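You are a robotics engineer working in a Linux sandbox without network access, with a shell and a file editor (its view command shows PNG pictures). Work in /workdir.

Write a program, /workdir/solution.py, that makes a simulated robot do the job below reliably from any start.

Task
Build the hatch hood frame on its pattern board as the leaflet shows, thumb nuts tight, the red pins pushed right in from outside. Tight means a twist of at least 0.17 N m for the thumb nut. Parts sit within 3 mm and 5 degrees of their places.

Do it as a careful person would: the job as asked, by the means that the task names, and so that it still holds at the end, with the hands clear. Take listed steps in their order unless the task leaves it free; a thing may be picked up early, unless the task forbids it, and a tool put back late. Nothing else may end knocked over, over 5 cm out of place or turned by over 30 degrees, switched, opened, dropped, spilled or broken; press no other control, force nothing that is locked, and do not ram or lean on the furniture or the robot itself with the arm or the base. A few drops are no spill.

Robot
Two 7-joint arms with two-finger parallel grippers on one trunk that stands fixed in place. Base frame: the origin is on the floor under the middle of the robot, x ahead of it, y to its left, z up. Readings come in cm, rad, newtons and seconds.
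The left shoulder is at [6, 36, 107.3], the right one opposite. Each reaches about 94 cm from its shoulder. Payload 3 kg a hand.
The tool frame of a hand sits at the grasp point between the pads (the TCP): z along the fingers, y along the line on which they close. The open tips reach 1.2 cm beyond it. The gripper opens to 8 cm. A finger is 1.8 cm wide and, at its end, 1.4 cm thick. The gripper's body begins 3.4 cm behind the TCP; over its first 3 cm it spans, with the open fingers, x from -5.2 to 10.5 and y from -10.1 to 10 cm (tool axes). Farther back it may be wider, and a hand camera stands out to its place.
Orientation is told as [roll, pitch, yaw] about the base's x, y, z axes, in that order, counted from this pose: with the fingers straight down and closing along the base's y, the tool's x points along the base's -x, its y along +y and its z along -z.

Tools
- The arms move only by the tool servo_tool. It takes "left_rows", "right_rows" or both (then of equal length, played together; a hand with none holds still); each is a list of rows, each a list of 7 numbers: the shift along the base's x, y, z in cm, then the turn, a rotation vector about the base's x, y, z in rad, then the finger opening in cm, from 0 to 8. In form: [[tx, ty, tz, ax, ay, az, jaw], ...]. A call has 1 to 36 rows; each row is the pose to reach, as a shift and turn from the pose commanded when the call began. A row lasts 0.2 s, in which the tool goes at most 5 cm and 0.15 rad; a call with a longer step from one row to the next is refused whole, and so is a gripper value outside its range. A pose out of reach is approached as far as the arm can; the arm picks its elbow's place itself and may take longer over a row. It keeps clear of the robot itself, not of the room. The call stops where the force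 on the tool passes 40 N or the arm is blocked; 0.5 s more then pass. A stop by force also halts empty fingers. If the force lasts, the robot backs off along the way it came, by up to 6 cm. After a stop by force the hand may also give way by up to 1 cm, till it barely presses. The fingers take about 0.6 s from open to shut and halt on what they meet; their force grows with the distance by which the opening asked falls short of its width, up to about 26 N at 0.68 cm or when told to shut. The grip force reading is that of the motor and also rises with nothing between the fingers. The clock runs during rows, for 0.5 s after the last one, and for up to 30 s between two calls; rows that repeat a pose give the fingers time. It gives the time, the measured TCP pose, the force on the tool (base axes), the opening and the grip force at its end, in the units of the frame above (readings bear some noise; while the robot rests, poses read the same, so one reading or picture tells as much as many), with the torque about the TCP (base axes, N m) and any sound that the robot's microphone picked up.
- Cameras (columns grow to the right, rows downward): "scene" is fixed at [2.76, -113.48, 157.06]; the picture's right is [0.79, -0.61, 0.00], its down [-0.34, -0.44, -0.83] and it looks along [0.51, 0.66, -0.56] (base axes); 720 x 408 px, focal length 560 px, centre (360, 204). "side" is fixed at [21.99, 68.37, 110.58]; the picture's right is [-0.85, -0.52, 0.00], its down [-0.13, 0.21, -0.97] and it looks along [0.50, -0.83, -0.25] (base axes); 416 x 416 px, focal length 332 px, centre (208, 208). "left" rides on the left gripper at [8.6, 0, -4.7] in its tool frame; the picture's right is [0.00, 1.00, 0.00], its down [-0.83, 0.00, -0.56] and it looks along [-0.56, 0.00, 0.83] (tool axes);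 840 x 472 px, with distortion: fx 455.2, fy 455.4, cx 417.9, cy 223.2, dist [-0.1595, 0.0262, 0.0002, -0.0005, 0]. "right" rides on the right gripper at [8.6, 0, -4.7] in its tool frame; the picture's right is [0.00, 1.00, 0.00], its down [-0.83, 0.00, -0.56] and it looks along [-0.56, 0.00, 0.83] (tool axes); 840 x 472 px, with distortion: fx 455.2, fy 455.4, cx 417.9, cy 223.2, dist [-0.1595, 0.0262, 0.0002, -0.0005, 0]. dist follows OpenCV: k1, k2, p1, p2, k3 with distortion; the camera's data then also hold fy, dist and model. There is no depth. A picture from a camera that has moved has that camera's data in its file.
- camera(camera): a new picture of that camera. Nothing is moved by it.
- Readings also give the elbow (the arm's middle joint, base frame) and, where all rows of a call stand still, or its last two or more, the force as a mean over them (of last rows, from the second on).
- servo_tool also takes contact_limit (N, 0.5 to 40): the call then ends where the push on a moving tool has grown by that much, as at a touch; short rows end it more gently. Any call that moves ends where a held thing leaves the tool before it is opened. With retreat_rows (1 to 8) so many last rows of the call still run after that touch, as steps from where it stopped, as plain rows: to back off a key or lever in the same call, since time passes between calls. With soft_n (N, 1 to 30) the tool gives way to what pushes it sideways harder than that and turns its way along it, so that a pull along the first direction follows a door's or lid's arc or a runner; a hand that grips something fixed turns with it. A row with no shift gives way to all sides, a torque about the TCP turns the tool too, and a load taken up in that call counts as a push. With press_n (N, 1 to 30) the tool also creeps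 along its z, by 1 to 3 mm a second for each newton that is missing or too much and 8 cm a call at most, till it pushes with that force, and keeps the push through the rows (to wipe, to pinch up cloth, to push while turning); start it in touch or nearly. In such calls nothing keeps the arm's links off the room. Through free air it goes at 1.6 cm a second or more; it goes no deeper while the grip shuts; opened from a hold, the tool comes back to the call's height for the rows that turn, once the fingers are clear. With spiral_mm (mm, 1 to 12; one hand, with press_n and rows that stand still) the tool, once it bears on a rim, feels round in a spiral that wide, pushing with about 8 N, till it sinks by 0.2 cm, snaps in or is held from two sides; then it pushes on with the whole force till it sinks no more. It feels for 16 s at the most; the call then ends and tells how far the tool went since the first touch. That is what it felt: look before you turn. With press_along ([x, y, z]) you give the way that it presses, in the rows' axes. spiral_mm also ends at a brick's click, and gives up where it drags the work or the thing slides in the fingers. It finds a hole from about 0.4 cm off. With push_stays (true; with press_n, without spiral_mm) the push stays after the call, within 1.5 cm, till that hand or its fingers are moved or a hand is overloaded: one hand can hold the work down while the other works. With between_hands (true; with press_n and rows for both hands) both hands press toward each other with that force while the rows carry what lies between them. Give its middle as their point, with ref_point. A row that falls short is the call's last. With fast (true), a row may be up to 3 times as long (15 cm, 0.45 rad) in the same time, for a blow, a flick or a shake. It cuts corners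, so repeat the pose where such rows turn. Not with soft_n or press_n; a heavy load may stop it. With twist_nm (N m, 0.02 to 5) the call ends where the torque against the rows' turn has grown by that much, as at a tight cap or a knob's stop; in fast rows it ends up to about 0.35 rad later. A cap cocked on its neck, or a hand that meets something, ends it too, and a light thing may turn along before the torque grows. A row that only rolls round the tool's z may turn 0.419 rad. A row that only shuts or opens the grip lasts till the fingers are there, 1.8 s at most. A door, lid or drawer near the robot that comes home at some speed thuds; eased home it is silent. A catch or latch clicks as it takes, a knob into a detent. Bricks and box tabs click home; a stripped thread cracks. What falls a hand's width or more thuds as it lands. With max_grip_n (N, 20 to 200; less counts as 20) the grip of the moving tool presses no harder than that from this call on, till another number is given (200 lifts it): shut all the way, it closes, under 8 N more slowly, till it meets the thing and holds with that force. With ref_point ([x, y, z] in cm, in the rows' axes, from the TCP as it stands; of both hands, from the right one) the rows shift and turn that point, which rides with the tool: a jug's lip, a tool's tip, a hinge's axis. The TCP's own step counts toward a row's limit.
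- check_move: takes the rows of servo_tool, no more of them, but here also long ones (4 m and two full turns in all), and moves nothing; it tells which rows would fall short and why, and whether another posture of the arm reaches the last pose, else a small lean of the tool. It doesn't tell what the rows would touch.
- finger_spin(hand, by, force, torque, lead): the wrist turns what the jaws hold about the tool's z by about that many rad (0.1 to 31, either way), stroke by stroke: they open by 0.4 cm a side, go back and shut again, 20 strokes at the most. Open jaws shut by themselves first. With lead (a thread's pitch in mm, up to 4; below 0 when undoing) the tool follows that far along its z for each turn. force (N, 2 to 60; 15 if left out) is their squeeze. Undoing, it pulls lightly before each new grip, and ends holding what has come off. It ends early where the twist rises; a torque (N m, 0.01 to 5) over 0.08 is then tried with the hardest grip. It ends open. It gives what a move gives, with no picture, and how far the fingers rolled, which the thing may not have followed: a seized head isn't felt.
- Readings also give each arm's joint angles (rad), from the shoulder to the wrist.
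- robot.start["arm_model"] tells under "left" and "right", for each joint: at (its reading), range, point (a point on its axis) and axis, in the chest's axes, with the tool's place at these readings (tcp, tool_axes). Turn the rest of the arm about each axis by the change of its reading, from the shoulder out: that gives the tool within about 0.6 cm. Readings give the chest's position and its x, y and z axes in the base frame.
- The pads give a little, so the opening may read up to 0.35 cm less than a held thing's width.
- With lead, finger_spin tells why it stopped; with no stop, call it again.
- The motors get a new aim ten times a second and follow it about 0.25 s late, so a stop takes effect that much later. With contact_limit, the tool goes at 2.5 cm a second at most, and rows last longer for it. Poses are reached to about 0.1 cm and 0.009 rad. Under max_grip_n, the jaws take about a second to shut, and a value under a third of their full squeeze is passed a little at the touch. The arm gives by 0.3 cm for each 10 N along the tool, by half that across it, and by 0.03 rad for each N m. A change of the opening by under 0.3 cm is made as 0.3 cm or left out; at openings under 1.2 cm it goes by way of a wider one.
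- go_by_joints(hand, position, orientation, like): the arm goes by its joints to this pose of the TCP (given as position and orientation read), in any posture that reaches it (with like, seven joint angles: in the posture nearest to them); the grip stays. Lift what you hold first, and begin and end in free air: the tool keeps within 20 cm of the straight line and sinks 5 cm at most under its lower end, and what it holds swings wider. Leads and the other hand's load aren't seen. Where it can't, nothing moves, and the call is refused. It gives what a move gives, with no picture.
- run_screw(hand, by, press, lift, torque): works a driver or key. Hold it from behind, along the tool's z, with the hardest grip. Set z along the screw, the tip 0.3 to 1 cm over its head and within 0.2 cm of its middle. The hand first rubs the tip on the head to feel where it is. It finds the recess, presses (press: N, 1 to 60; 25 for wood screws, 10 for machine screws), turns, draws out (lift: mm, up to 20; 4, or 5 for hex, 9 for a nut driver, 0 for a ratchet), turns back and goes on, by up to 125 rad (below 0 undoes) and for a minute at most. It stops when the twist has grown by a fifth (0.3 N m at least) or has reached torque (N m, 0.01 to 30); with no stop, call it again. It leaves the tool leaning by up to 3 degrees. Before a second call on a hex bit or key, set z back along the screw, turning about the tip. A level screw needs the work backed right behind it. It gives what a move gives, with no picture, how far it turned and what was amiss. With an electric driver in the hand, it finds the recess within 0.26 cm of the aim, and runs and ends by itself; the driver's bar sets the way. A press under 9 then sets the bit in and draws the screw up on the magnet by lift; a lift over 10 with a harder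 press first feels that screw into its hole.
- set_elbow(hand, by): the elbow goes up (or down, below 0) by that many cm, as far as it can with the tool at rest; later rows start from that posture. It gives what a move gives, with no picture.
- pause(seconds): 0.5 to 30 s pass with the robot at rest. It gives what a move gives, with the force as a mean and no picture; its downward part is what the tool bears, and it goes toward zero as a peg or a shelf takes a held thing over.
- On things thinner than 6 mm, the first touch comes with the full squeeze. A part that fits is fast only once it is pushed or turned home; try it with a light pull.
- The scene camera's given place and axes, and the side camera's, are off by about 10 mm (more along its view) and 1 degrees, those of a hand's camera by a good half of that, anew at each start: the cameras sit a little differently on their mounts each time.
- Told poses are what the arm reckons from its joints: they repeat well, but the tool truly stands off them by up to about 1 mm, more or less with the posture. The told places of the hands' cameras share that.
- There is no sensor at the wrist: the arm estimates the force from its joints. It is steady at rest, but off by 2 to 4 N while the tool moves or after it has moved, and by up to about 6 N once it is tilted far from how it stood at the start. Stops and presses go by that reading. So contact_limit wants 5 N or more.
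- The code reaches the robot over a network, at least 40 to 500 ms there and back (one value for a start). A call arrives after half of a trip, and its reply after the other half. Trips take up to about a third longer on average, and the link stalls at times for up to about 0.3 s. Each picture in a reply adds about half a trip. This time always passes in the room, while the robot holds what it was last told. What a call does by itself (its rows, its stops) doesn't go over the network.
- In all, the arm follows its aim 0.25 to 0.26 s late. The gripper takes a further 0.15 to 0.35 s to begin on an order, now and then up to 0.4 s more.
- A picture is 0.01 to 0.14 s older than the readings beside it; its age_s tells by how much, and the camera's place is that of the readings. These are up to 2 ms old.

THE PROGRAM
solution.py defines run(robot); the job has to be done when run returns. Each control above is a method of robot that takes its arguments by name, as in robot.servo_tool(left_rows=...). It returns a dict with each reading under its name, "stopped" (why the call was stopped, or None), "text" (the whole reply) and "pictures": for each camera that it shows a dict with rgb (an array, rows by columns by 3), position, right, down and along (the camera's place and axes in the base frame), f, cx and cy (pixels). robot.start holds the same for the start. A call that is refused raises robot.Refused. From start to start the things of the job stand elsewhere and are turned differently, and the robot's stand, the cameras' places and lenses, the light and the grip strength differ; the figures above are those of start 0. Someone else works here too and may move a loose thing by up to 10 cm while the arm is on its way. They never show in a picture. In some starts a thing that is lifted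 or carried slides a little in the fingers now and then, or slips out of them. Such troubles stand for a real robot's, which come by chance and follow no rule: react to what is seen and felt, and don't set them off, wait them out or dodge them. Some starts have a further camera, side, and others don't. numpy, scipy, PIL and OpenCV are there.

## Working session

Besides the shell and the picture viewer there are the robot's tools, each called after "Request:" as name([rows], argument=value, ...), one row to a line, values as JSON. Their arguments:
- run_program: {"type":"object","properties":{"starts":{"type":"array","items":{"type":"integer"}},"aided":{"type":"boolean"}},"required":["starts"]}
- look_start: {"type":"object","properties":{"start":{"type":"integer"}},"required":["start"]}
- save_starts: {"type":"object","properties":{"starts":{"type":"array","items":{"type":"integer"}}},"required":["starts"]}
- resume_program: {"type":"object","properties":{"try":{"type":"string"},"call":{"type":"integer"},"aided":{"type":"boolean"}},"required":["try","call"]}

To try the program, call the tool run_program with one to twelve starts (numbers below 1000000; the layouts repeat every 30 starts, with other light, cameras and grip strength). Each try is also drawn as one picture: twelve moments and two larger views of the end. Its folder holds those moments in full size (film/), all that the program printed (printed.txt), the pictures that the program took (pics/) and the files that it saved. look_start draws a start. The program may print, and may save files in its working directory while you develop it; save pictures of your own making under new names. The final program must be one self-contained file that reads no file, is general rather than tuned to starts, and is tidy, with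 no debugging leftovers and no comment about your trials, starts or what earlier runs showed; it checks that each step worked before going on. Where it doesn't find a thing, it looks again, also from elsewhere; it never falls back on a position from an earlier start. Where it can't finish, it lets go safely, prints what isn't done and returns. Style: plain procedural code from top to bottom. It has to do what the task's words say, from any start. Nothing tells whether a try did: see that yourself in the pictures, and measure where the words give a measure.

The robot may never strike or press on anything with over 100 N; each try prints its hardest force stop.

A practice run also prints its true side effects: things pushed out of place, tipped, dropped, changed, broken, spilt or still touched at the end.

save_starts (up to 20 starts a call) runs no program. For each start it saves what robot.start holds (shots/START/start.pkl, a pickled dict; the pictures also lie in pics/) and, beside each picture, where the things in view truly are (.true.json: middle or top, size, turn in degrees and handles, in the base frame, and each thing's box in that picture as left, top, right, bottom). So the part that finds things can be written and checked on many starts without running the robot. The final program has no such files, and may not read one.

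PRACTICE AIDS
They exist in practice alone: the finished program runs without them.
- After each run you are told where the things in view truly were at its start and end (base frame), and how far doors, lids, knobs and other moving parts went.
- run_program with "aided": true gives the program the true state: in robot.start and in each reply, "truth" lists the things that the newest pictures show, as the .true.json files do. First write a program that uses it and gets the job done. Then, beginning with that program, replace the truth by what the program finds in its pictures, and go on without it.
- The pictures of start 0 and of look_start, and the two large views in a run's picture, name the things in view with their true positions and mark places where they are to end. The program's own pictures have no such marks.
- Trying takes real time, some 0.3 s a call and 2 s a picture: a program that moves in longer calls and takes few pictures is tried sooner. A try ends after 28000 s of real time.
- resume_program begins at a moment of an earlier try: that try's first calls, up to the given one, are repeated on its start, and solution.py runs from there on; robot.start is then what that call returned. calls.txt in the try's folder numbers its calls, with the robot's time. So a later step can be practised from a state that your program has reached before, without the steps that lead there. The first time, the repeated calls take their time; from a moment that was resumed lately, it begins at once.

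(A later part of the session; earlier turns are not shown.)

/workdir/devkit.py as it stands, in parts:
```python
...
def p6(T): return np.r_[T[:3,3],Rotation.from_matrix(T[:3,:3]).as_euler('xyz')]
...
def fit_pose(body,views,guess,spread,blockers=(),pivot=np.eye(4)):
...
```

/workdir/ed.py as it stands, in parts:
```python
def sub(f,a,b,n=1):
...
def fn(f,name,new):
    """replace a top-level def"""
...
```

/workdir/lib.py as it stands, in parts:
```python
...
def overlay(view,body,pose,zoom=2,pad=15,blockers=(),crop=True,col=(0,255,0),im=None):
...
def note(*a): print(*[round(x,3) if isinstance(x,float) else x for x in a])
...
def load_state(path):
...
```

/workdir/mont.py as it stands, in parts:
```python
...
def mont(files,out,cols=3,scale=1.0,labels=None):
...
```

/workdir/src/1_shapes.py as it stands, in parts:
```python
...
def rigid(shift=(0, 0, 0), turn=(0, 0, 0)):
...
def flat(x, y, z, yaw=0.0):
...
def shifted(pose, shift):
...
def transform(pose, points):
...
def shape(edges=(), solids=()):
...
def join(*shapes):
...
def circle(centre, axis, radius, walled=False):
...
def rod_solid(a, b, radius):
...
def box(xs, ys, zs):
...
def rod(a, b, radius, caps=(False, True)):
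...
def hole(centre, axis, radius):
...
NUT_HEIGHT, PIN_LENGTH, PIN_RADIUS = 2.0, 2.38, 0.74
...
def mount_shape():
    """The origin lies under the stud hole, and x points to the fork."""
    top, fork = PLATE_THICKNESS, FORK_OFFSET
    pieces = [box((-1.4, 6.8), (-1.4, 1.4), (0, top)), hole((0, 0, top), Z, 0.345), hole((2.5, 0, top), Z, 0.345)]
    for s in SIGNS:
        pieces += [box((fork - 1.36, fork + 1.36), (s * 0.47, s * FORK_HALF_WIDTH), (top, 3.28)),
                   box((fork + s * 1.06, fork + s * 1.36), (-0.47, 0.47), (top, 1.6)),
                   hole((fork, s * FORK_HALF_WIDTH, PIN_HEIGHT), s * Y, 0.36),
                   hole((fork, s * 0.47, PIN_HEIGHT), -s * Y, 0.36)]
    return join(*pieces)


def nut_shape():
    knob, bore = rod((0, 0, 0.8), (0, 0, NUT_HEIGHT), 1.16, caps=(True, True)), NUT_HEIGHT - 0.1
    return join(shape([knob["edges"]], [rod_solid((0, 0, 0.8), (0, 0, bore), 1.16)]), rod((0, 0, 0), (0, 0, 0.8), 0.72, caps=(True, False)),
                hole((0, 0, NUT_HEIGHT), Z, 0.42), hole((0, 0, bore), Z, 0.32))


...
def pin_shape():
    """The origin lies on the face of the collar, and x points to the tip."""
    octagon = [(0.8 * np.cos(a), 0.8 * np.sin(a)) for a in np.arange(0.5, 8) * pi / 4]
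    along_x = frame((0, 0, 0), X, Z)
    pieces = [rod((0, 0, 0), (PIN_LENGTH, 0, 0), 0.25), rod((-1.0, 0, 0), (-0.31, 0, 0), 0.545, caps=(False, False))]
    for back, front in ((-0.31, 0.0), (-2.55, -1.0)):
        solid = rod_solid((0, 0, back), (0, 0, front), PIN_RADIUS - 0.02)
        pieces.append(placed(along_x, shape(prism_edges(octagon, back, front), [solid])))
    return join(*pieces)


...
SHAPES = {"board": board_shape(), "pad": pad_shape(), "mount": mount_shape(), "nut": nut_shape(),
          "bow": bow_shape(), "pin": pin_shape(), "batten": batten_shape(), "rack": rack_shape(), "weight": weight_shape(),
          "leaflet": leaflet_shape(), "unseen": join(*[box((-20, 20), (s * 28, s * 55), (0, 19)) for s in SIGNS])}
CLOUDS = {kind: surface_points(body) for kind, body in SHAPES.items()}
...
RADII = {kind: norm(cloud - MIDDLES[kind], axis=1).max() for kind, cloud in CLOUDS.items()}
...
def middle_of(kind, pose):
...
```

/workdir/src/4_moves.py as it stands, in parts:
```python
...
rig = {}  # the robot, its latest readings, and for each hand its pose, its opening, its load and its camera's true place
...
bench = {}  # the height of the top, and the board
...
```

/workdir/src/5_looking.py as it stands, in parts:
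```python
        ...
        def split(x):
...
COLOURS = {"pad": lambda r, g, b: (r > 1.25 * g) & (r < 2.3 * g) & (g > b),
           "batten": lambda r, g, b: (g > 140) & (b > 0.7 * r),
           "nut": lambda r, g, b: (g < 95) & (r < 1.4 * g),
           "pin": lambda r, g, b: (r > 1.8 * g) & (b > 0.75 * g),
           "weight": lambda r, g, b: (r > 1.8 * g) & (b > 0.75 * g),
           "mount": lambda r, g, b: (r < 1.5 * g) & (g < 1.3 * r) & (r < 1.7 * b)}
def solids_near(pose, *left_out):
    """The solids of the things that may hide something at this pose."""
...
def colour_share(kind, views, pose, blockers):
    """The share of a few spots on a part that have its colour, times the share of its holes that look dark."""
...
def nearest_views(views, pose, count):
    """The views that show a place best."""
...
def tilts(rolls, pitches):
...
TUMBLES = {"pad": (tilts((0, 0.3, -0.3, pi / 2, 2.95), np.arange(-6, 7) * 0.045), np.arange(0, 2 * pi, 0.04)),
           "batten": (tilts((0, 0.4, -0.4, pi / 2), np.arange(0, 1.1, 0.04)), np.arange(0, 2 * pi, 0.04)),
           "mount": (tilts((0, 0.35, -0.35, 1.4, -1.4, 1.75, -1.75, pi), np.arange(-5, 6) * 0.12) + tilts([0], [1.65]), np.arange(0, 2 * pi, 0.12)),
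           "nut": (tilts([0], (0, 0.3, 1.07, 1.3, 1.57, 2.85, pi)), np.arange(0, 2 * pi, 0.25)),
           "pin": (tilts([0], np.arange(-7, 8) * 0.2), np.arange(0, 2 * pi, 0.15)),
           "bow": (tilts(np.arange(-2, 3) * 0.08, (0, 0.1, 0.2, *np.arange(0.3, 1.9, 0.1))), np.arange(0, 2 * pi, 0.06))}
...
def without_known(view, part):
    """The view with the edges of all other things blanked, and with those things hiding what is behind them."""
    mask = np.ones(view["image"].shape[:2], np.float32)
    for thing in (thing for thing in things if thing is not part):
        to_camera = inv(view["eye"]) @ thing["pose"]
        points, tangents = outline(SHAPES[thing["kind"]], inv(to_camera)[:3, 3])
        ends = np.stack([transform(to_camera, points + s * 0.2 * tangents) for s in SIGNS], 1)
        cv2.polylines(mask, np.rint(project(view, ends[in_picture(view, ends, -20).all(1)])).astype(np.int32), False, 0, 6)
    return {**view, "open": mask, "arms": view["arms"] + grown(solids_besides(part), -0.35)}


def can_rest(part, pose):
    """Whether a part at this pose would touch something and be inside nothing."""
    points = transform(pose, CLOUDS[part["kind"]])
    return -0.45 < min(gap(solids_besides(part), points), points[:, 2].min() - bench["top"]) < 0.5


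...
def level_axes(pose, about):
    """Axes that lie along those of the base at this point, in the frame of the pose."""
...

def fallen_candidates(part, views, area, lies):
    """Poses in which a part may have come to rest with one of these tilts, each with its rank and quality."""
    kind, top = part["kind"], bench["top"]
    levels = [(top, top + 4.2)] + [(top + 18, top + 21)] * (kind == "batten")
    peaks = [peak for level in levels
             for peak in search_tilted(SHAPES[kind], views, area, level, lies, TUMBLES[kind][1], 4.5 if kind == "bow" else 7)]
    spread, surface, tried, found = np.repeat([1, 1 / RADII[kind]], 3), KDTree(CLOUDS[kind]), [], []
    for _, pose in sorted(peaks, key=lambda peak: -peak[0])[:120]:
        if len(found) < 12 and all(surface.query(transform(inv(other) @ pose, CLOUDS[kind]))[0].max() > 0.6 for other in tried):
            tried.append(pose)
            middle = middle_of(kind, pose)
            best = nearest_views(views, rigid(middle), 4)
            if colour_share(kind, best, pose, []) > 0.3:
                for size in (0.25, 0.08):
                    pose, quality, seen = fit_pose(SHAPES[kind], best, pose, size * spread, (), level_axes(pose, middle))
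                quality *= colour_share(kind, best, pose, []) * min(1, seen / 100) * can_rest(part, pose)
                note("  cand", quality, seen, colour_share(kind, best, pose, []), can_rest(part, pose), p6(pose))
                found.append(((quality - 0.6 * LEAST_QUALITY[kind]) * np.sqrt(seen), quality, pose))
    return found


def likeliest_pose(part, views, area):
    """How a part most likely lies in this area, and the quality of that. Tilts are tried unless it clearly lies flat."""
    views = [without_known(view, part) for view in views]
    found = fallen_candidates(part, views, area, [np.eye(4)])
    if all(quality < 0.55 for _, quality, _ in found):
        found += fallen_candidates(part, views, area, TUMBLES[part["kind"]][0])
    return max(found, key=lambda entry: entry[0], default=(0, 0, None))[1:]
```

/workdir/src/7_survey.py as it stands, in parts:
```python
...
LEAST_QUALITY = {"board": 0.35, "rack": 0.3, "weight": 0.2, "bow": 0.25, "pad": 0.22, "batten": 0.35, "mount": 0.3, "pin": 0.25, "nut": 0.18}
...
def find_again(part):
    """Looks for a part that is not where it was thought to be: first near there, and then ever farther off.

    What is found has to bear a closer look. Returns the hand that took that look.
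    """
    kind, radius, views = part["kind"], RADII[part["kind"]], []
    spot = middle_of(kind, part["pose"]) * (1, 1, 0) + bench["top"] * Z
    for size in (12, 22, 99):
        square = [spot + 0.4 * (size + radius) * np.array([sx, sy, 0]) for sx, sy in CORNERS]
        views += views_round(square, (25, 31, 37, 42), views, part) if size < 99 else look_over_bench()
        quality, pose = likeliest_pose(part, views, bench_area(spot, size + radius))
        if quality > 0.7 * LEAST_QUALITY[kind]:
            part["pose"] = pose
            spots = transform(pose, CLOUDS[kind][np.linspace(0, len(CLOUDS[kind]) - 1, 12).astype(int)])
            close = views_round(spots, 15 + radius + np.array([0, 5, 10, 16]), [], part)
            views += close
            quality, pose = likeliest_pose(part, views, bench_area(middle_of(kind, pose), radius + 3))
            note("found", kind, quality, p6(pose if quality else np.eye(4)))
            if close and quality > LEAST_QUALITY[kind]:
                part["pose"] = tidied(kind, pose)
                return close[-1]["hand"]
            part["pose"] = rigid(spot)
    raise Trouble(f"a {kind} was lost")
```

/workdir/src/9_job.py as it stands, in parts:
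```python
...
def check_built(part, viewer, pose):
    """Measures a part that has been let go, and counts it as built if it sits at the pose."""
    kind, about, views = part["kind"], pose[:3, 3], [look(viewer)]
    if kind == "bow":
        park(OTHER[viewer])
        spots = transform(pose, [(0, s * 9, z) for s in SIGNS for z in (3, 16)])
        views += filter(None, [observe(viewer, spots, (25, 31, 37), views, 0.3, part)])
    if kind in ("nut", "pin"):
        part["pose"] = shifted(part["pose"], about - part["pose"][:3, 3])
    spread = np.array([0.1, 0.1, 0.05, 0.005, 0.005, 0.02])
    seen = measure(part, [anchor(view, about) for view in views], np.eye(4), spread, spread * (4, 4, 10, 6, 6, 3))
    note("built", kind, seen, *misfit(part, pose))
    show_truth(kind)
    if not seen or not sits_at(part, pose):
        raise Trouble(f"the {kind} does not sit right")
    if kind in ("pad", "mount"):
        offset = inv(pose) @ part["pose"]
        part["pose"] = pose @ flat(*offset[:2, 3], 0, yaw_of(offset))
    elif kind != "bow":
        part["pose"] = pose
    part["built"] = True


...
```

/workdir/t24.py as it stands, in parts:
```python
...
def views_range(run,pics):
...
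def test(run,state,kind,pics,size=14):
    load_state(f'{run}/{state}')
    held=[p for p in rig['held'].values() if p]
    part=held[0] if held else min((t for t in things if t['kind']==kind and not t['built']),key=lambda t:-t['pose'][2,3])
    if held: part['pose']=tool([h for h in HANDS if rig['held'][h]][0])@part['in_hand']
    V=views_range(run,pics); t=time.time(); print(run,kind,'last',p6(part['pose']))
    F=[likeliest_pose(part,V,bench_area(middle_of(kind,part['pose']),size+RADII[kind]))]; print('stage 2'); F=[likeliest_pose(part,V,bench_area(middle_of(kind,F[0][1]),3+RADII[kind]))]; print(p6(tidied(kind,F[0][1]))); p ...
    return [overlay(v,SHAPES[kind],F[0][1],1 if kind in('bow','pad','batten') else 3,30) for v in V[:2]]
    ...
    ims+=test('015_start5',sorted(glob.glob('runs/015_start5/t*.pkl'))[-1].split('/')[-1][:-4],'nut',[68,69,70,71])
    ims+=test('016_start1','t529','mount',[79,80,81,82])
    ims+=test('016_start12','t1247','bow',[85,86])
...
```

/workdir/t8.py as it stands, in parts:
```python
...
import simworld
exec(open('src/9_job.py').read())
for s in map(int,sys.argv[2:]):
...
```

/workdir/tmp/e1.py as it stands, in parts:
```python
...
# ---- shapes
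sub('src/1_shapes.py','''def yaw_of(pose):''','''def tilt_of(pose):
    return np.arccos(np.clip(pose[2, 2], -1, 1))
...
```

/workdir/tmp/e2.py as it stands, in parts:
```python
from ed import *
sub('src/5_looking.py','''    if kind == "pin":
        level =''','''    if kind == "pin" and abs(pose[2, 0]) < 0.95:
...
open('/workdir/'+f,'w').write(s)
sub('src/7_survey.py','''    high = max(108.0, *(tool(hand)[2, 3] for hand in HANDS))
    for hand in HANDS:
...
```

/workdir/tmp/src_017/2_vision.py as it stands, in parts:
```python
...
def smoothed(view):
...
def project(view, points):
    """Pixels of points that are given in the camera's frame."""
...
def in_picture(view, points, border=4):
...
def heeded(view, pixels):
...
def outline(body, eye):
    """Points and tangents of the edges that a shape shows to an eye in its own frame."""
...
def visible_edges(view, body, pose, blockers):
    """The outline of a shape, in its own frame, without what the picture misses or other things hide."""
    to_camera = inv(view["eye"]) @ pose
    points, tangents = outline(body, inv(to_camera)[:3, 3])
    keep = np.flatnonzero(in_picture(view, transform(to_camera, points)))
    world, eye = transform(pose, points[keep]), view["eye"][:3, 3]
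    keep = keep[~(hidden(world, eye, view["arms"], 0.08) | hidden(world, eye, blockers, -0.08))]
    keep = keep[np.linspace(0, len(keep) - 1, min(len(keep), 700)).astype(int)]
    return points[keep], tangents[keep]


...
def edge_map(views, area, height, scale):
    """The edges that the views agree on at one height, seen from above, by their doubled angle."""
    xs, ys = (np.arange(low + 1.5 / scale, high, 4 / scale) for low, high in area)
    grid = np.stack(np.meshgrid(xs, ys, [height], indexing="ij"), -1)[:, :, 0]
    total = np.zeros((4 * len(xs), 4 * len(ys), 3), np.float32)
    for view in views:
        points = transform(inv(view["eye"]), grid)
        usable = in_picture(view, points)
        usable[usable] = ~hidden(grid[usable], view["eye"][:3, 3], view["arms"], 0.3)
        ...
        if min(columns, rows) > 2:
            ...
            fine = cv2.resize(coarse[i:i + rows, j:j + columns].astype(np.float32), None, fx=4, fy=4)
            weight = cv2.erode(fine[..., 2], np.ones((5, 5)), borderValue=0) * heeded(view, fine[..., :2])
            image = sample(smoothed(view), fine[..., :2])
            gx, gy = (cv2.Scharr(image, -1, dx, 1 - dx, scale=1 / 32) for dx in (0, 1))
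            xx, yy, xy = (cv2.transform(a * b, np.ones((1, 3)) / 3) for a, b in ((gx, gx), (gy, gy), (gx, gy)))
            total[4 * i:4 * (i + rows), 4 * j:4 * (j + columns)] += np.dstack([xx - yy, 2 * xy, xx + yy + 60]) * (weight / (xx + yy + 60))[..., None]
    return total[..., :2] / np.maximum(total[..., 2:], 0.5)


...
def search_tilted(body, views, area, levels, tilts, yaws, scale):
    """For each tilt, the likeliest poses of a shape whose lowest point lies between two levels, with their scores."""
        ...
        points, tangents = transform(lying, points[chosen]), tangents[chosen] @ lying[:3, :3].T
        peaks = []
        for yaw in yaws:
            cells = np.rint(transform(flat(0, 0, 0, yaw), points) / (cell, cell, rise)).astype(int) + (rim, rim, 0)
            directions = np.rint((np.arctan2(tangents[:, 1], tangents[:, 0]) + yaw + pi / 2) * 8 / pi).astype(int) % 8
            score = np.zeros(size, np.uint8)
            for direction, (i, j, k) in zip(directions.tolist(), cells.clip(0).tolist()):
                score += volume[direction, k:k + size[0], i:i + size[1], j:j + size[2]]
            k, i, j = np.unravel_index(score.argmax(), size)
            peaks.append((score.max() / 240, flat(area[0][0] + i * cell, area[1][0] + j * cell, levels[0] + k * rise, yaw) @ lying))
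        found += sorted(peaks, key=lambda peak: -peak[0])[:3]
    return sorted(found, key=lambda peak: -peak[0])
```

```bash
cd /workdir && python -c "
import cv2; im=cv2.imread('tmp/m.png'); cv2.imwrite('tmp/m.png',cv2.resize(im,None,fx=.36,fy=.36,interpolation=cv2.INTER_AREA))"; cat mont.py; sed -n '/cand/,$p' runs/018_start4/notes.txt | wc -l; python - <<'E'
from t24 import *
load_state('018_start4/t2072')
part=[t for t in things if t['kind']=='pin' and not t['built']][0]
V=views_range('018_start4',[14,15,16,17]); 
for v in V:
    print(p6(v['eye']), colour_share('pin',[without_known(v,part)],part['pose'],[]), fit_pose(SHAPES['pin'],[without_known(v,part)],part['pose'],[.2,.2,.2,.03,.03,.03])[1:])
print(can_rest(part,part['pose']))
mont([overlay(v,SHAPES['pin'],part['pose'],1,crop=False) for v in V],'tmp/m2.png',2)
E
```

```text
import sys,cv2,numpy as np
def mont(files,out,cols=3,scale=1.0,labels=None):
    ims=[]
    for i,f in enumerate(files):
        im=cv2.imread(f) if isinstance(f,str) else f.copy()
        im=cv2.resize(im,None,fx=scale,fy=scale,interpolation=cv2.INTER_AREA if scale<1 else cv2.INTER_CUBIC)
        t=labels[i] if labels else (f[-30:] if isinstance(f,str) else str(i))
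        cv2.putText(im,str(t),(4,16),0,0.5,(0,255,255),1)
        ims.append(im)
    h=max(i.shape[0] for i in ims); w=max(i.shape[1] for i in ims)
    rows=(len(ims)+cols-1)//cols
    M=np.zeros((rows*h,cols*w,3),np.uint8)
    for i,im in enumerate(ims):
        M[i//cols*h:i//cols*h+im.shape[0],i%cols*w:i%cols*w+im.shape[1]]=im
    cv2.imwrite(out,M)
if __name__=='__main__':
    mont(sys.argv[4:],sys.argv[1],int(sys.argv[2]),float(sys.argv[3]))
24
[ 50.746 -24.854  94.892   2.533  -0.015   1.567] 1.0 (0.19187513452881932, 192)
[ 78.517 -25.968  94.92    2.534  -0.011  -1.57 ] 1.0 (0.2168034190617245, 187)
[ 64.133 -39.396  94.92    2.528  -0.01    3.138] 1.0 (0.09164448718487951, 154)
[ 60.37  -24.934 104.759   2.982  -0.014   1.565] 1.0 (0.2680474521650914, 145)
True
```

View /workdir/tmp/m2.png

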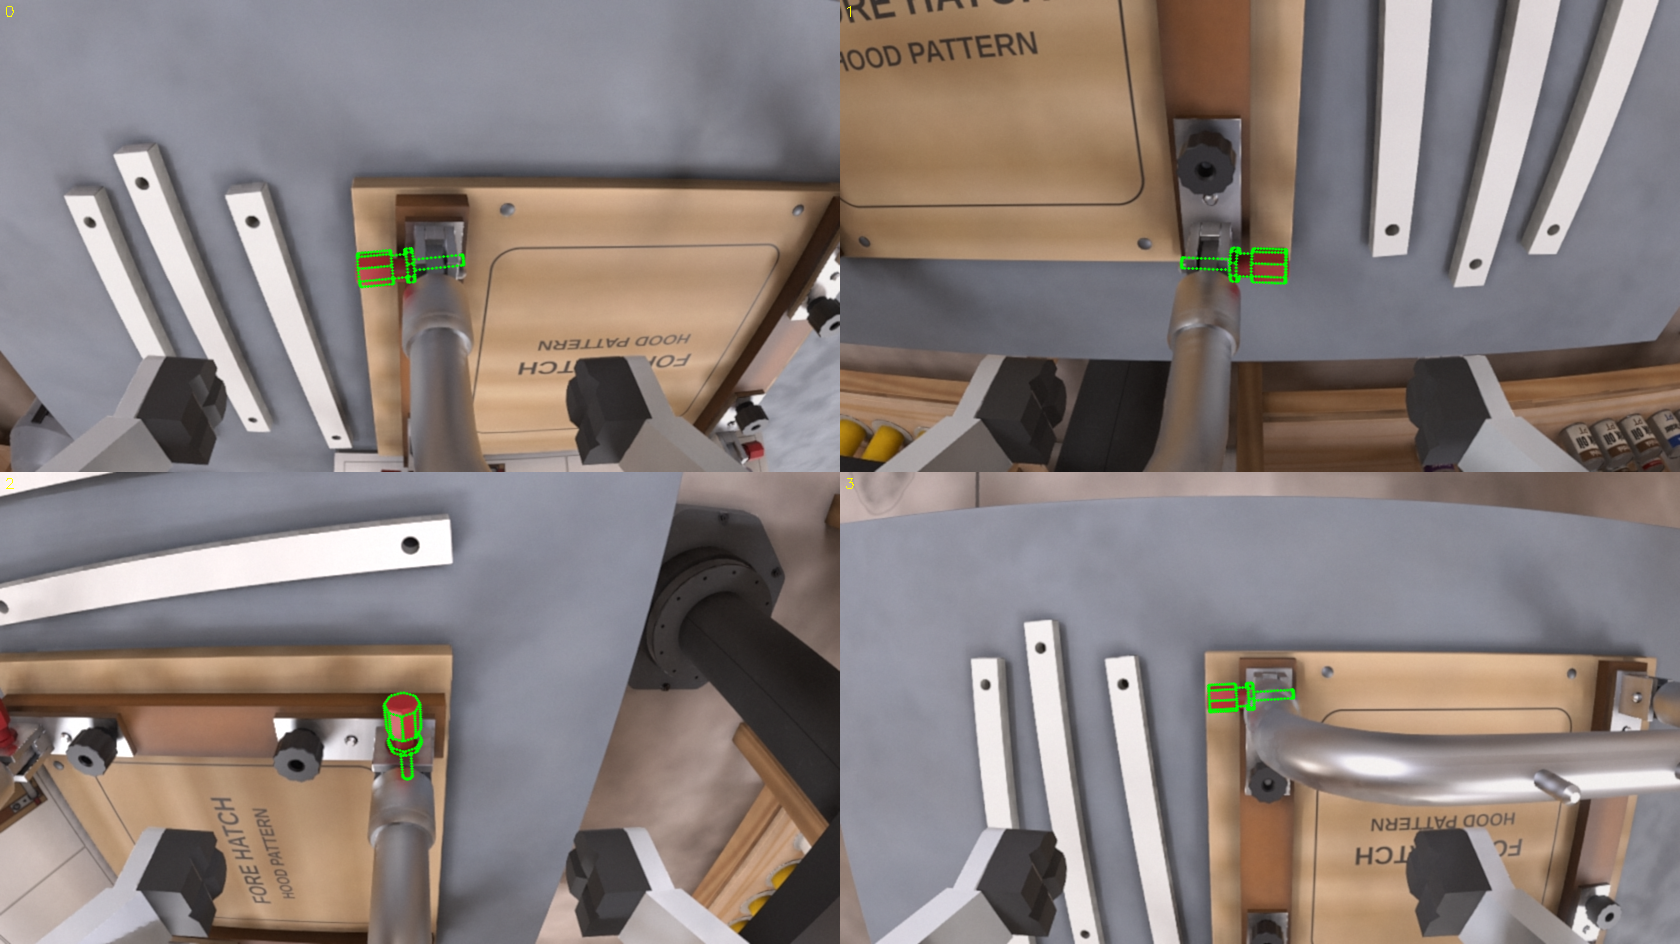

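```bash
cd /workdir && cat > tmp/e3.py <<'E'
from ed import *
sub('src/1_shapes.py','''    pieces = [rod((0, 0, 0), (PIN_LENGTH, 0, 0), 0.25), rod((-1.0, 0, 0), (-0.31, 0, 0), 0.545, caps=(False, False))]
''','''    pieces = [rod((0, 0, 0), (PIN_LENGTH, 0, 0), 0.3, caps=(False, False)), hole((PIN_LENGTH + 0.05, 0, 0), X, 0.13),
              rod((-1.0, 0, 0), (-0.31, 0, 0), 0.545, caps=(False, False))]
''')
f='src/2_vision.py'
sub(f,'''    keep = np.flatnonzero(in_picture(view, transform(to_camera, points)))
''','''    seen = transform(to_camera, points)
    keep = np.flatnonzero(in_picture(view, seen) & (heeded(view, project(view, seen)[None]) > 0.5) if len(seen) else [])
''')
sub(f,'''        peaks = []
        for yaw in yaws:
            cells = np.rint(transform(flat(0, 0, 0, yaw), points) / (cell, cell, rise)).astype(int) + (rim, rim, 0)
            directions = np.rint((np.arctan2(tangents[:, 1], tangents[:, 0]) + yaw + pi / 2) * 8 / pi).astype(int) % 8
            score = np.zeros(size, np.uint8)
            for direction, (i, j, k) in zip(directions.tolist(), cells.clip(0).tolist()):
                score += volume[direction, k:k + size[0], i:i + size[1], j:j + size[2]]
            k, i, j = np.unravel_index(score.argmax(), size)
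            peaks.append((score.max() / 240, flat(area[0][0] + i * cell, area[1][0] + j * cell, levels[0] + k * rise, yaw) @ lying))
        found += sorted(peaks, key=lambda peak: -peak[0])[:3]
    return sorted(found, key=lambda peak: -peak[0])''','''        for sector in np.array_split(yaws, 4):
            scores = np.zeros((len(sector), *size), np.uint8)
            for yaw, score in zip(sector, scores):
                cells = np.rint(transform(flat(0, 0, 0, yaw), points) / (cell, cell, rise)).astype(int) + (rim, rim, 0)
                directions = np.rint((np.arctan2(tangents[:, 1], tangents[:, 0]) + yaw + pi / 2) * 8 / pi).astype(int) % 8
                for direction, (i, j, k) in zip(directions.tolist(), cells.clip(0).tolist()):
                    score += volume[direction, k:k + size[0], i:i + size[1], j:j + size[2]]
            best = scores.max((0, 1))
            for _ in range(2):
                i, j = np.unravel_index(best.argmax(), best.shape)
                number, k = np.unravel_index(scores[..., i, j].argmax(), scores.shape[:2])
                at = flat(area[0][0] + i * cell, area[1][0] + j * cell, levels[0] + k * rise, sector[number])
                found.append((int(best[i, j]), at @ lying))
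                cv2.circle(best, (int(j), int(i)), int(2.5 / cell), 0, -1)
    return found''')
f='src/5_looking.py'
sub(f,'''    """The view with the edges of all other things blanked, and with those things hiding what is behind them."""
    mask = np.ones(view["image"].shape[:2], np.float32)
''','''    """The view with all blanked that is not of the part's colour or is an edge of another thing, which hides what is behind it."""
    mask = np.ones(view["image"].shape[:2], np.float32)
    if part["kind"] in ("nut", "pin", "batten"):
        mask *= COLOURS[part["kind"]](*cv2.split(smoothed(view)))
        mask = cv2.dilate(cv2.erode(mask, np.ones((5, 5))), np.ones((17, 17)))
''')
sub(f,'''    for _, pose in sorted(peaks, key=lambda peak: -peak[0])[:120]:
''','''    for pose in [part["pose"]] + [pose for _, pose in sorted(peaks, key=lambda peak: -peak[0])[:250]]:
''')
sub(f,'''fit_pose(SHAPES[kind], best, pose, size * spread, (), level_axes(pose, middle))''','''fit_pose(SHAPES[kind], best, pose, size * spread, solids_near(pose, part), level_axes(pose, middle))''')
f='src/7_survey.py'
sub(f,'''    kind, radius, views = part["kind"], RADII[part["kind"]], []
    spot = middle_of(kind, part["pose"]) * (1, 1, 0)''','''    kind, radius, last, views = part["kind"], RADII[part["kind"]], part["pose"], []
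    spot = middle_of(kind, last) * (1, 1, 0)''')
sub(f,'''part["pose"] = rigid(spot)''','''part["pose"] = last''')
sub('src/9_job.py','''        part["pose"] = shifted(part["pose"], about - part["pose"][:3, 3])
    spread = np.array([0.1, 0.1, 0.05, 0.005, 0.005, 0.02])''','''        part["pose"] = pose
    spread = np.array([0.1, 0.1, 0.05, 0.03 if kind == "pin" else 0.005, 0.005, 0.02])''')
sub('mont.py','    cv2.imwrite(out,M)','    k=min(1,1800/max(M.shape)); cv2.imwrite(out,cv2.resize(M,None,fx=k,fy=k,interpolation=cv2.INTER_AREA))')
sub('t24.py',"    ims+=test('016_start1'","    ims+=test('018_start4','t2072','pin',[14,15])\n    ims+=test('016_start1'")
sub('t24.py',"    V=views_range(run,pics); t=","    part['pose']=shifted(part['pose'],(3,2,0)); V=views_range(run,pics); t=")
E
python tmp/e3.py; export OMP_NUM_THREADS=1 OPENBLAS_NUM_THREADS=1; python t24.py | grep -v 'cand 0.[01]' | cut -c1-150
```

```text
015_start5 nut last [ 83.098 -20.339  80.1     0.      0.001   0.   ]
stage 2
[ 88.043 -17.459  78.373   0.      1.528  -0.119]
best 0.0 [ 88.043 -17.459  78.373   0.051   1.528  -0.068] 7.7s
018_start4 pin last [ 67.65  -22.912  78.345   0.404   0.096   1.603]
  cand 0.209 114 0.5 True [ 63.602 -25.032  77.342  -0.022   0.041   1.633]
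  cand 0.24 111 0.5 True [ 63.758 -24.946  77.445   0.019  -0.034   1.528]
  cand 0.256 101 0.5 True [ 63.723 -28.526  77.34   -0.004   0.024  -1.548]
  cand 0.345 141 1.0 True [ 63.594 -26.977  77.303   0.006   0.822  -3.008]
  cand 0.209 114 0.5 True [ 63.602 -25.032  77.342  -0.022   0.041   1.633]
  cand 0.24 111 0.5 True [ 63.758 -24.946  77.445   0.019  -0.034   1.528]
  cand 0.276 151 0.75 True [ 65.44  -26.216  77.839   0.122   0.816   0.184]
stage 2
  cand 0.268 132 1.0 True [ 63.69  -26.957  77.299   0.      0.903  -2.999]
[ 63.69  -26.957  77.268   0.      0.903  -2.999]
best 0.26817364494316126 [ 63.69  -26.957  77.299   0.      0.903  -2.999] 6.2s
016_start1 mount last [ 72.918 -21.617  76.713  -0.015  -0.002  -3.109]
  cand 0.269 1091 0.778 True [ 70.378 -23.584  77.815  -0.019   0.166  -3.103]
  cand 0.523 1100 1.0 True [ 70.482 -23.597  78.338  -0.003   0.298  -3.102]
  cand 0.209 236 1.0 True [ 79.916 -30.815  78.401   3.119  -0.008   0.002]
  cand 0.548 182 1.0 True [ 86.714 -22.202  79.156  -0.36   -0.622  -2.336]
  cand 0.522 1102 1.0 True [ 70.482 -23.598  78.339  -0.002   0.298  -3.102]
  cand 0.258 371 1.0 True [ 70.304 -23.601  79.22   -3.131  -0.036  -3.135]
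  cand 0.26 348 1.0 True [ 64.907 -23.616  79.648   3.132   0.064   0.006]
stage 2
  cand 0.439 1065 1.0 True [ 70.452 -23.568  78.169  -0.013   0.249  -3.099]
  cand 0.524 1097 1.0 True [ 70.482 -23.597  78.338  -0.003   0.298  -3.102]
  cand 0.523 1094 1.0 True [ 70.481 -23.597  78.337  -0.004   0.297  -3.102]
  cand 0.259 370 1.0 True [ 70.304 -23.601  79.221  -3.135  -0.034  -3.135]
  cand 0.524 1099 1.0 True [ 70.482 -23.597  78.339  -0.002   0.298  -3.102]
  cand 0.272 335 1.0 True [ 64.896 -23.634  79.449   3.136   0.035   0.007]
  cand 0.523 1094 1.0 True [ 70.481 -23.597  78.336  -0.005   0.296  -3.102]
[ 70.482 -23.597  78.339  -0.002   0.298  -3.102]
best 0.5238513246337129 [ 70.482 -23.597  78.339  -0.002   0.298  -3.102] 19.0s
016_start12 bow last [76.93  34.05  77.15  -0.002  0.     1.571]
  cand 0.622 472 1.0 True [73.8   32.042 74.762 -0.003  0.002 -1.572]
  cand 0.594 472 1.0 True [73.887 32.018 74.81   0.01  -0.     1.57 ]
  cand 0.63 467 1.0 True [73.85  32.022 74.822 -0.001 -0.     1.57 ]
  cand 0.397 383 1.0 True [76.545 31.784 74.8   -0.011 -0.015 -1.571]
  cand 0.381 394 1.0 True [76.557 31.785 74.746  0.013  0.014  1.57 ]
stage 2
  cand 0.593 473 1.0 True [73.874 32.018 74.816  0.011 -0.     1.57 ]
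  cand 0.635 468 1.0 True [73.857 32.02  74.804  0.001  0.    -1.572]
  cand 0.597 472 1.0 True [73.871 32.018 74.812  0.011 -0.     1.57 ]
  cand 0.628 471 1.0 True [73.827 32.031 74.788 -0.001  0.001 -1.572]
  cand 0.275 470 1.0 True [76.132 32.319 73.853 -0.009  0.006 -1.545]
[73.844 32.017 74.809  0.     0.    -1.572]
best 0.6345056073256603 [73.857 32.02  74.804  0.001  0.    -1.572] 3.5s
```

```bash
cd /workdir && python - <<'E'
from t24 import *
run='015_start5'; load_state(run+'/t777')
part=[p for p in rig['held'].values() if p][0]
V=views_range(run,[68,69,70,71]); ims=[]
for v in V:
    w=without_known(v,part); ims.append((v['image'][...,::-1]*(0.3+0.7*w['open'][...,None])).astype(np.uint8))
    P=rigid([76.817,-17.997,75.937],Rotation.from_euler('xyz',[0,1.427,2.411]).as_rotvec())
    print(colour_share('nut',[w],P,[]),fit_pose(SHAPES['nut'],[w],P,[.1,.1,.1,.05,.05,.05])[1:])
mont(ims,'tmp/m.png',2)
E
```

```text
1.0 (0.46708394286435745, 94)
0.75 (0.4266869863284789, 125)
1.0 (0.3811650840424655, 129)
1.0 (0.5727090561957399, 94)
```

View /workdir/tmp/m.png

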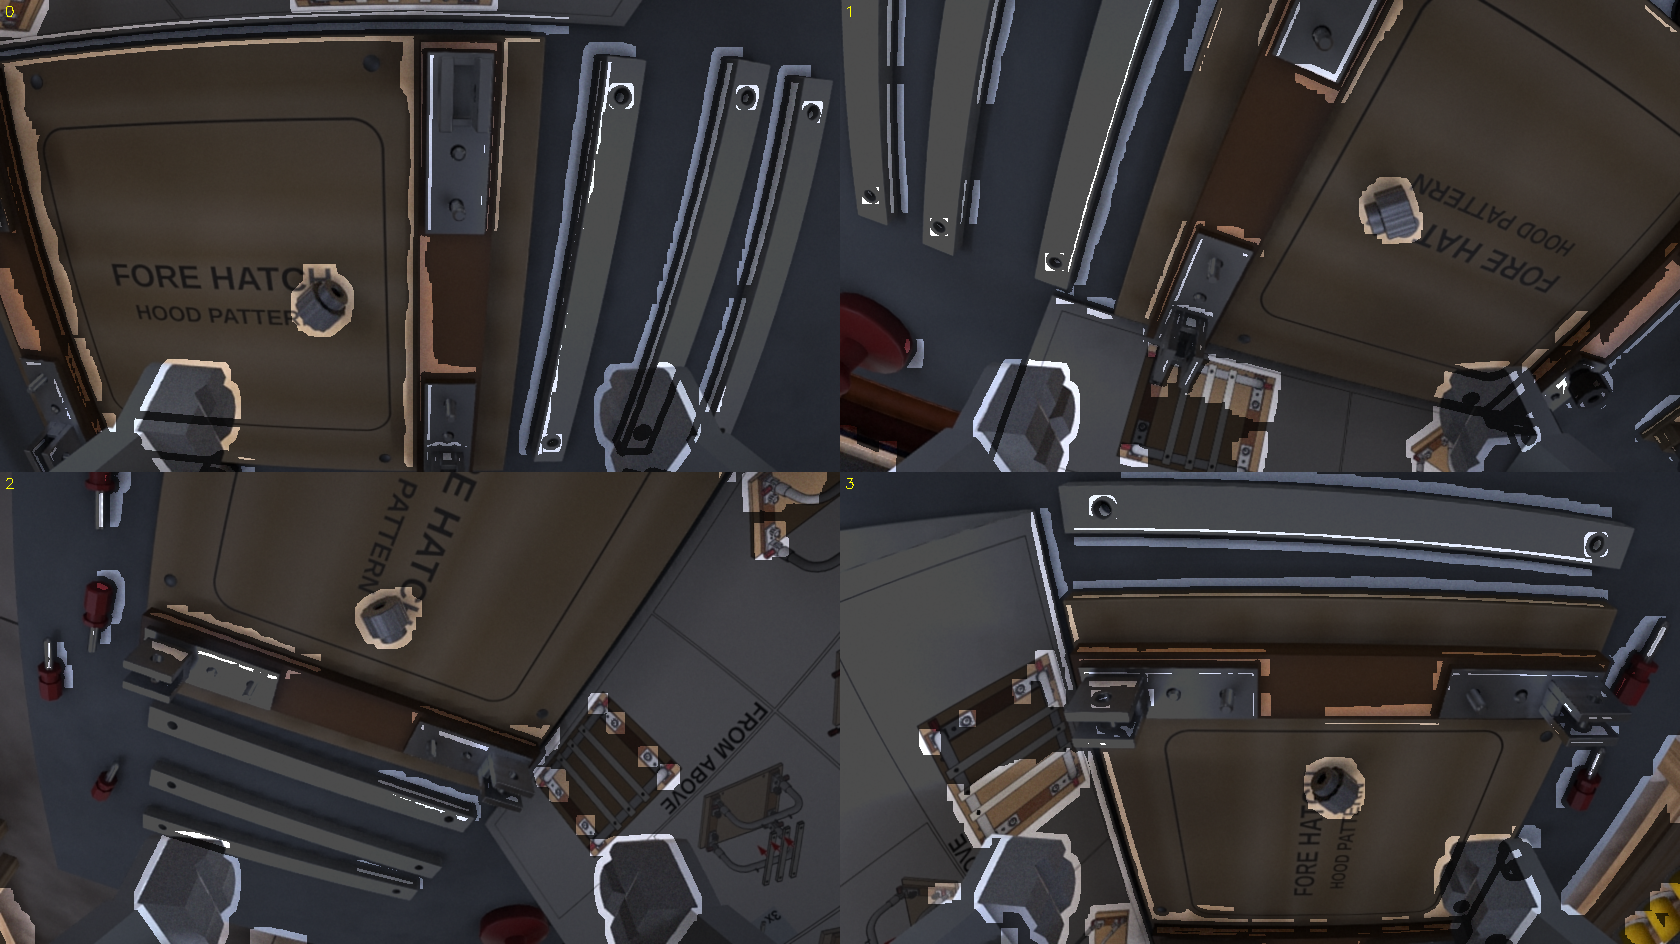

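```bash
cd /workdir && cat > tmp/e3.py <<'E'
from ed import *
f='src/2_vision.py'
sub(f,'''np.ones((5, 5)), borderValue=0) * heeded(view, fine[..., :2])''','''np.ones((5, 5)), borderValue=0)''')
sub(f,'''gx, gy = (cv2.Scharr(image, -1, dx, 1 - dx, scale=1 / 32) for dx in (0, 1))
            xx, yy, xy = (cv2.transform(a * b, np.ones((1, 3)) / 3) for a, b in ((gx, gx), (gy, gy), (gx, gy)))
            total[4 * i:4 * (i + rows), 4 * j:4 * (j + columns)] += np.dstack([xx - yy, 2 * xy, xx + yy + 60]) * (weight / (xx + yy + 60))[..., None]
''','''gx, gy = (cv2.Scharr(image, -1, dx, 1 - dx, scale=1 / 32) for dx in (0, 1))
            xx, yy, xy = (cv2.transform(a * b, np.ones((1, 3)) / 3) for a, b in ((gx, gx), (gy, gy), (gx, gy)))
            scaled = weight * heeded(view, fine[..., :2]) / (xx + yy + 60)
            total[4 * i:4 * (i + rows), 4 * j:4 * (j + columns)] += np.dstack([(xx - yy) * scaled, 2 * xy * scaled, weight])
''')
f='src/5_looking.py'
sub(f,'''                quality *= colour_share(kind, best, pose, []) * min(1, seen / 100) * can_rest(part, pose)
''','''                whole = sum(len(visible_edges({**view, "open": None}, SHAPES[kind], pose, blockers)[0]) for view in best)
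                quality *= colour_share(kind, best, pose, []) * min(1, seen / max(100, 0.6 * whole)) * can_rest(part, pose)
''')
sub(f,'size * spread, solids_near(pose, part), level_axes','size * spread, blockers, level_axes')
sub(f,'''            middle = middle_of(kind, pose)
''','''            middle, blockers = middle_of(kind, pose), solids_near(pose, part)
''')
sub(f,'note("  cand", quality, seen,','note("  cand", quality, seen, whole,')
E
python tmp/e3.py; export OMP_NUM_THREADS=1 OPENBLAS_NUM_THREADS=1; python t24.py | grep -v 'cand 0.[01]' | cut -c1-150 | head -40
```

```text
015_start5 nut last [ 83.098 -20.339  80.1     0.      0.001   0.   ]
  cand 0.229 372 381 0.875 True [ 75.989 -17.117  77.588  -3.1     0.146   2.355]
  cand 0.269 382 382 0.938 True [ 75.813 -17.338  77.37   -3.124  -0.072  -0.143]
  cand 0.262 482 484 1.0 True [ 75.864 -17.644  74.83    0.047   0.23    1.248]
  cand 0.282 434 446 1.0 True [ 75.163 -16.534  75.995  -0.099   1.225  -0.804]
  cand 0.22 442 452 0.938 True [ 75.093 -17.915  75.838  -0.021   1.381   0.753]
stage 2
  cand 0.227 372 381 0.875 True [ 75.99  -17.118  77.588  -3.1     0.145   2.355]
  cand 0.272 385 384 0.938 True [ 75.763 -17.368  77.323  -3.098  -0.096  -0.144]
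  cand 0.268 449 465 1.0 True [ 76.742 -16.907  76.002  -0.209   1.267  -2.586]
  cand 0.447 400 403 0.938 True [ 76.804 -18.15   76.201   3.124   1.557  -0.82 ]
  cand 0.365 450 475 0.938 True [ 74.852 -16.248  76.21   -2.94    1.565   2.598]
[ 76.804 -18.15   76.279   3.142   1.557  -0.802]
best 0.447151936979286 [ 76.804 -18.15   76.201   3.124   1.557  -0.82 ] 8.8s
018_start4 pin last [ 67.65  -22.912  78.345   0.404   0.096   1.603]
  cand 0.402 164 275 1.0 True [ 64.749 -24.967  78.563   0.009   0.001   1.579]
  cand 0.415 158 276 1.0 True [ 64.823 -24.956  78.606  -0.027  -0.029   1.519]
  cand 0.318 141 255 1.0 True [ 63.594 -26.977  77.303   0.006   0.822  -3.008]
  cand 0.402 164 275 1.0 True [ 64.749 -24.967  78.563   0.009   0.001   1.579]
  cand 0.415 158 276 1.0 True [ 64.823 -24.956  78.606  -0.027  -0.029   1.519]
  cand 0.273 157 257 1.0 True [ 65.722 -26.724  77.172  -0.073   0.91    0.032]
stage 2
  cand 0.435 161 264 1.0 True [ 64.801 -24.961  78.584  -0.034  -0.018   1.53 ]
  cand 0.203 186 339 1.0 True [ 64.877 -27.804  78.535   0.      0.014  -1.485]
  cand 0.435 161 264 1.0 True [ 64.801 -24.961  78.584  -0.034  -0.018   1.53 ]
  cand 0.377 192 299 1.0 True [ 66.042 -26.779  77.243   0.008   0.66   -0.044]
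  cand 0.363 128 229 1.0 True [ 63.548 -26.685  77.277   0.054   0.81    3.106]
  cand 0.295 141 244 1.0 True [ 63.79  -26.618  77.163   0.004   0.919   3.046]
[ 64.801 -24.961  78.574   0.      0.      1.53 ]
best 0.4345680117114788 [ 64.801 -24.961  78.584  -0.034  -0.018   1.53 ] 6.7s
016_start1 mount last [ 72.918 -21.617  76.713  -0.015  -0.002  -3.109]
  cand 0.202 1084 1396 0.778 True [ 70.424 -23.6    77.768  -0.009   0.049  -3.109]
  cand 0.548 182 205 1.0 True [ 86.714 -22.202  79.156  -0.36   -0.622  -2.336]
  cand 0.211 164 189 1.0 True [ 88.062 -21.552  78.183   0.004  -0.591  -2.399]
  cand 0.489 173 209 1.0 True [ 88.584 -20.321  77.395  -0.313  -0.56   -2.339]
stage 2
  cand 0.406 176 187 1.0 True [ 84.949 -24.322  81.361   0.357   0.594   0.814]
  cand 0.253 173 210 0.5 True [ 88.059 -20.565  77.797  -0.371  -0.55   -2.319]
  cand 0.456 165 175 1.0 True [ 90.329 -19.023  75.982  -0.358  -0.65   -2.396]
  cand 0.306 243 269 1.0 True [ 89.752 -18.032  76.508  -0.414  -0.483  -2.222]
```

```bash
cd /workdir && cat > tmp/e3.py <<'E'
from ed import *
f='src/2_vision.py'
sub(f,'''np.ones((5, 5)), borderValue=0)''','''np.ones((5, 5)), borderValue=0) * heeded(view, fine[..., :2])''')
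sub(f,'''scaled = weight * heeded(view, fine[..., :2]) / (xx + yy + 60)''','''scaled = weight / (xx + yy + 60)''')
f='src/1_shapes.py'
sub(f,'''    pieces = [box((-1.4, 6.8), (-1.4, 1.4), (0, top)), hole((0, 0, top), Z, 0.345), hole((2.5, 0, top), Z, 0.345)]
''','''    pieces = [box((-1.4, 6.8), (-1.4, 1.4), (0, top))]
    pieces += [hole((x, 0, z), face, 0.345) for x in (0, 2.5) for z, face in ((top, Z), (0, -Z))]
''')
sub(f,'''    return join(shape([knob["edges"]], [rod_solid((0, 0, 0.8), (0, 0, bore), 1.16)]), rod((0, 0, 0), (0, 0, 0.8), 0.72, caps=(True, False)),
                hole((0, 0, NUT_HEIGHT), Z, 0.42), hole((0, 0, bore), Z, 0.32))''','''    return join(shape([knob["edges"]], [rod_solid((0, 0, 0.8), (0, 0, bore), 1.16)]),
                rod((0, 0, 0), (0, 0, 0.8), 0.72, caps=(True, False)),
                hole((0, 0, NUT_HEIGHT), Z, 0.42), hole((0, 0, bore), Z, 0.32), hole((0, 0, 0), -Z, 0.34))''')
f='src/5_looking.py'
sub(f,'''    """The view with all blanked that is not of the part's colour or is an edge of another thing, which hides what is behind it."""
    mask = np.ones(view["image"].shape[:2], np.float32)
    if part["kind"] in ("nut", "pin", "batten"):
        mask *= COLOURS[part["kind"]](*cv2.split(smoothed(view)))
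        mask = cv2.dilate(cv2.erode(mask, np.ones((5, 5))), np.ones((17, 17)))
''','''    """The view with the edges of all other things blanked, and with those things hiding what is behind them."""
    mask = np.ones(view["image"].shape[:2], np.float32)
''')
sub(f,'def can_rest(','''def in_colour_of(kind, view):
    """The view blurred wherever it is far from the colour of a part whose colour is telling."""
    if kind not in ("nut", "pin", "batten"):
        return view
    image = smoothed(view)
    near = cv2.dilate(cv2.erode(np.float32(COLOURS[kind](*cv2.split(image))), np.ones((5, 5))), np.ones((21, 21)))
    near = cv2.blur(near, (9, 9))[..., None]
    return {**view, "image": near * image + (1 - near) * cv2.blur(image, (31, 31))}


def can_rest(''')
fn(f,'fallen_candidates','''
def refined(part, views, pose):
    """Fits a fallen part from a rough pose. Returns a rank, the quality and the pose."""
    kind, middle = part["kind"], middle_of(part["kind"], pose)
    spread, blockers = np.repeat([1, 1 / RADII[kind]], 3), solids_near(pose, part)
    for size in (0.25, 0.08):
        pose, quality, seen = fit_pose(SHAPES[kind], views, pose, size * spread, blockers, level_axes(pose, middle))
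    usual = len(views) * len(outline(SHAPES[kind], np.array([9, 9, 30]))[0])
    quality *= colour_share(kind, views, pose, []) * min(1, seen / (0.35 * usual)) * can_rest(part, pose)
    note("  cand", quality, seen, usual, colour_share(kind, views, pose, []), can_rest(part, pose), p6(pose))
    return (quality - 0.6 * LEAST_QUALITY[kind]) * np.sqrt(seen), quality, pose


def fallen_candidates(part, views, area, lies, count):
    """Poses in which a part may have come to rest: where it was thought to be, or in the area with one of these tilts."""
    kind, top, surface = part["kind"], bench["top"], KDTree(CLOUDS[part["kind"]])
    tinted, scale, peaks = [in_colour_of(kind, view) for view in views], 4.5 if kind == "bow" else 7, []
    for levels in [(top, top + 4.2)] + [(top + 18, top + 21)] * (kind == "batten"):
        peaks += search_tilted(SHAPES[kind], tinted, area, levels, lies, TUMBLES[kind][1], scale)
    tried, found = [], []
    for pose in [part["pose"]] + [pose for _, pose in sorted(peaks, key=lambda peak: -peak[0])[:250]]:
        if len(found) < count and all(surface.query(transform(inv(other) @ pose, CLOUDS[kind]))[0].max() > 0.5 for other in tried):
            tried.append(pose)
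            best = nearest_views(views, rigid(middle_of(kind, pose)), 4)
            if colour_share(kind, best, pose, []) > 0.3:
                found.append(refined(part, best, pose))
    return found
''')
sub(f,'area, [np.eye(4)])','area, [np.eye(4)], 6)')
sub(f,'area, TUMBLES[part["kind"]][0])','area, TUMBLES[part["kind"]][0], 30)')
sub(f,'if all(quality < 0.55 for','if all(quality < 0.6 for')
sub('t24.py',"; print('stage 2');","; part['pose']=F[0][1]; print('stage 2');")
E
python tmp/e3.py; export OMP_NUM_THREADS=1 OPENBLAS_NUM_THREADS=1; python t24.py | grep -v 'cand 0.[012]' | cut -c1-150 | awk '!/cand/{c=0} c++<7'
```

```text
015_start5 nut last [ 83.098 -20.339  80.1     0.      0.001   0.   ]
  cand 0.463 473 456 0.938 True [ 76.814 -18.124  76.236   3.086   1.535  -0.838]
  cand 0.353 490 456 0.938 True [ 76.799 -17.99   75.922  -0.283   1.407   2.118]
stage 2
  cand 0.462 473 456 0.938 True [ 76.814 -18.123  76.236   3.08    1.535  -0.844]
  cand 0.462 473 456 0.938 True [ 76.814 -18.123  76.236   3.08    1.535  -0.844]
  cand 0.329 440 456 0.938 True [ 74.869 -16.228  76.241   3.125   1.537   2.362]
[ 76.814 -18.123  76.321   3.142   1.535  -0.782]
best 0.4624599559504326 [ 76.814 -18.123  76.236   3.08    1.535  -0.844] 13.5s
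018_start4 pin last [ 67.65  -22.912  78.345   0.404   0.096   1.603]
  cand 0.404 164 410 1.0 True [ 64.749 -24.967  78.563   0.009   0.001   1.579]
  cand 0.404 164 410 1.0 True [ 64.749 -24.967  78.563   0.009   0.001   1.579]
stage 2
  cand 0.422 167 410 1.0 True [ 64.785 -24.954  78.601  -0.009  -0.024   1.549]
  cand 0.422 167 410 1.0 True [ 64.785 -24.954  78.601  -0.009  -0.024   1.549]
  cand 0.311 202 410 1.0 True [ 63.562 -26.733  77.277   0.016   0.817  -3.135]
[ 64.785 -24.954  78.588   0.      0.      1.549]
best 0.42201410990613153 [ 64.785 -24.954  78.601  -0.009  -0.024   1.549] 9.7s
016_start1 mount last [ 72.918 -21.617  76.713  -0.015  -0.002  -3.109]
  cand 0.523 1100 1584 1.0 True [ 70.482 -23.597  78.338  -0.003   0.298  -3.102]
  cand 0.522 1102 1584 1.0 True [ 70.482 -23.598  78.339  -0.002   0.298  -3.102]
  cand 0.523 1095 1584 1.0 True [ 70.481 -23.597  78.337  -0.004   0.297  -3.102]
  cand 0.523 1094 1584 1.0 True [ 70.481 -23.598  78.338  -0.004   0.297  -3.103]
  cand 0.522 1102 1584 1.0 True [ 70.482 -23.598  78.34   -0.002   0.298  -3.102]
  cand 0.523 1093 1584 1.0 True [ 70.481 -23.597  78.336  -0.005   0.296  -3.102]
stage 2
  cand 0.523 1097 1584 1.0 True [ 70.482 -23.597  78.338  -0.004   0.297  -3.102]
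  cand 0.439 1065 1584 1.0 True [ 70.452 -23.568  78.169  -0.013   0.249  -3.099]
  cand 0.523 1097 1584 1.0 True [ 70.482 -23.597  78.338  -0.004   0.297  -3.102]
  cand 0.523 1094 1584 1.0 True [ 70.481 -23.597  78.336  -0.005   0.296  -3.102]
  cand 0.522 1102 1584 1.0 True [ 70.482 -23.598  78.34   -0.002   0.298  -3.102]
  cand 0.439 1065 1584 1.0 True [ 70.452 -23.568  78.169  -0.013   0.249  -3.099]
[ 70.482 -23.597  78.338  -0.003   0.298  -3.102]
best 0.5232370741817729 [ 70.482 -23.597  78.338  -0.003   0.298  -3.102] 29.8s
016_start12 bow last [76.93  34.05  77.15  -0.002  0.     1.571]
  cand 0.622 472 1278 1.0 True [73.8   32.042 74.762 -0.003  0.002 -1.572]
  cand 0.594 472 1278 1.0 True [73.887 32.018 74.81   0.01  -0.     1.57 ]
  cand 0.63 467 1278 1.0 True [73.85  32.022 74.822 -0.001 -0.     1.57 ]
  cand 0.34 383 1278 1.0 True [76.545 31.784 74.8   -0.011 -0.015 -1.571]
  cand 0.335 394 1278 1.0 True [76.557 31.785 74.746  0.013  0.014  1.57 ]
stage 2
  cand 0.632 465 1278 1.0 True [73.871 32.016 74.841 -0.003  0.     1.57 ]
  cand 0.593 473 1278 1.0 True [73.874 32.018 74.816  0.011 -0.     1.57 ]
  cand 0.635 468 1278 1.0 True [73.857 32.02  74.804  0.001  0.    -1.572]
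  cand 0.597 472 1278 1.0 True [73.871 32.018 74.812  0.011 -0.     1.57 ]
  cand 0.628 471 1278 1.0 True [73.827 32.031 74.788 -0.001  0.001 -1.572]
[73.844 32.017 74.809  0.     0.    -1.572]
best 0.6345056073256603 [73.857 32.02  74.804  0.001  0.    -1.572] 3.1s
```

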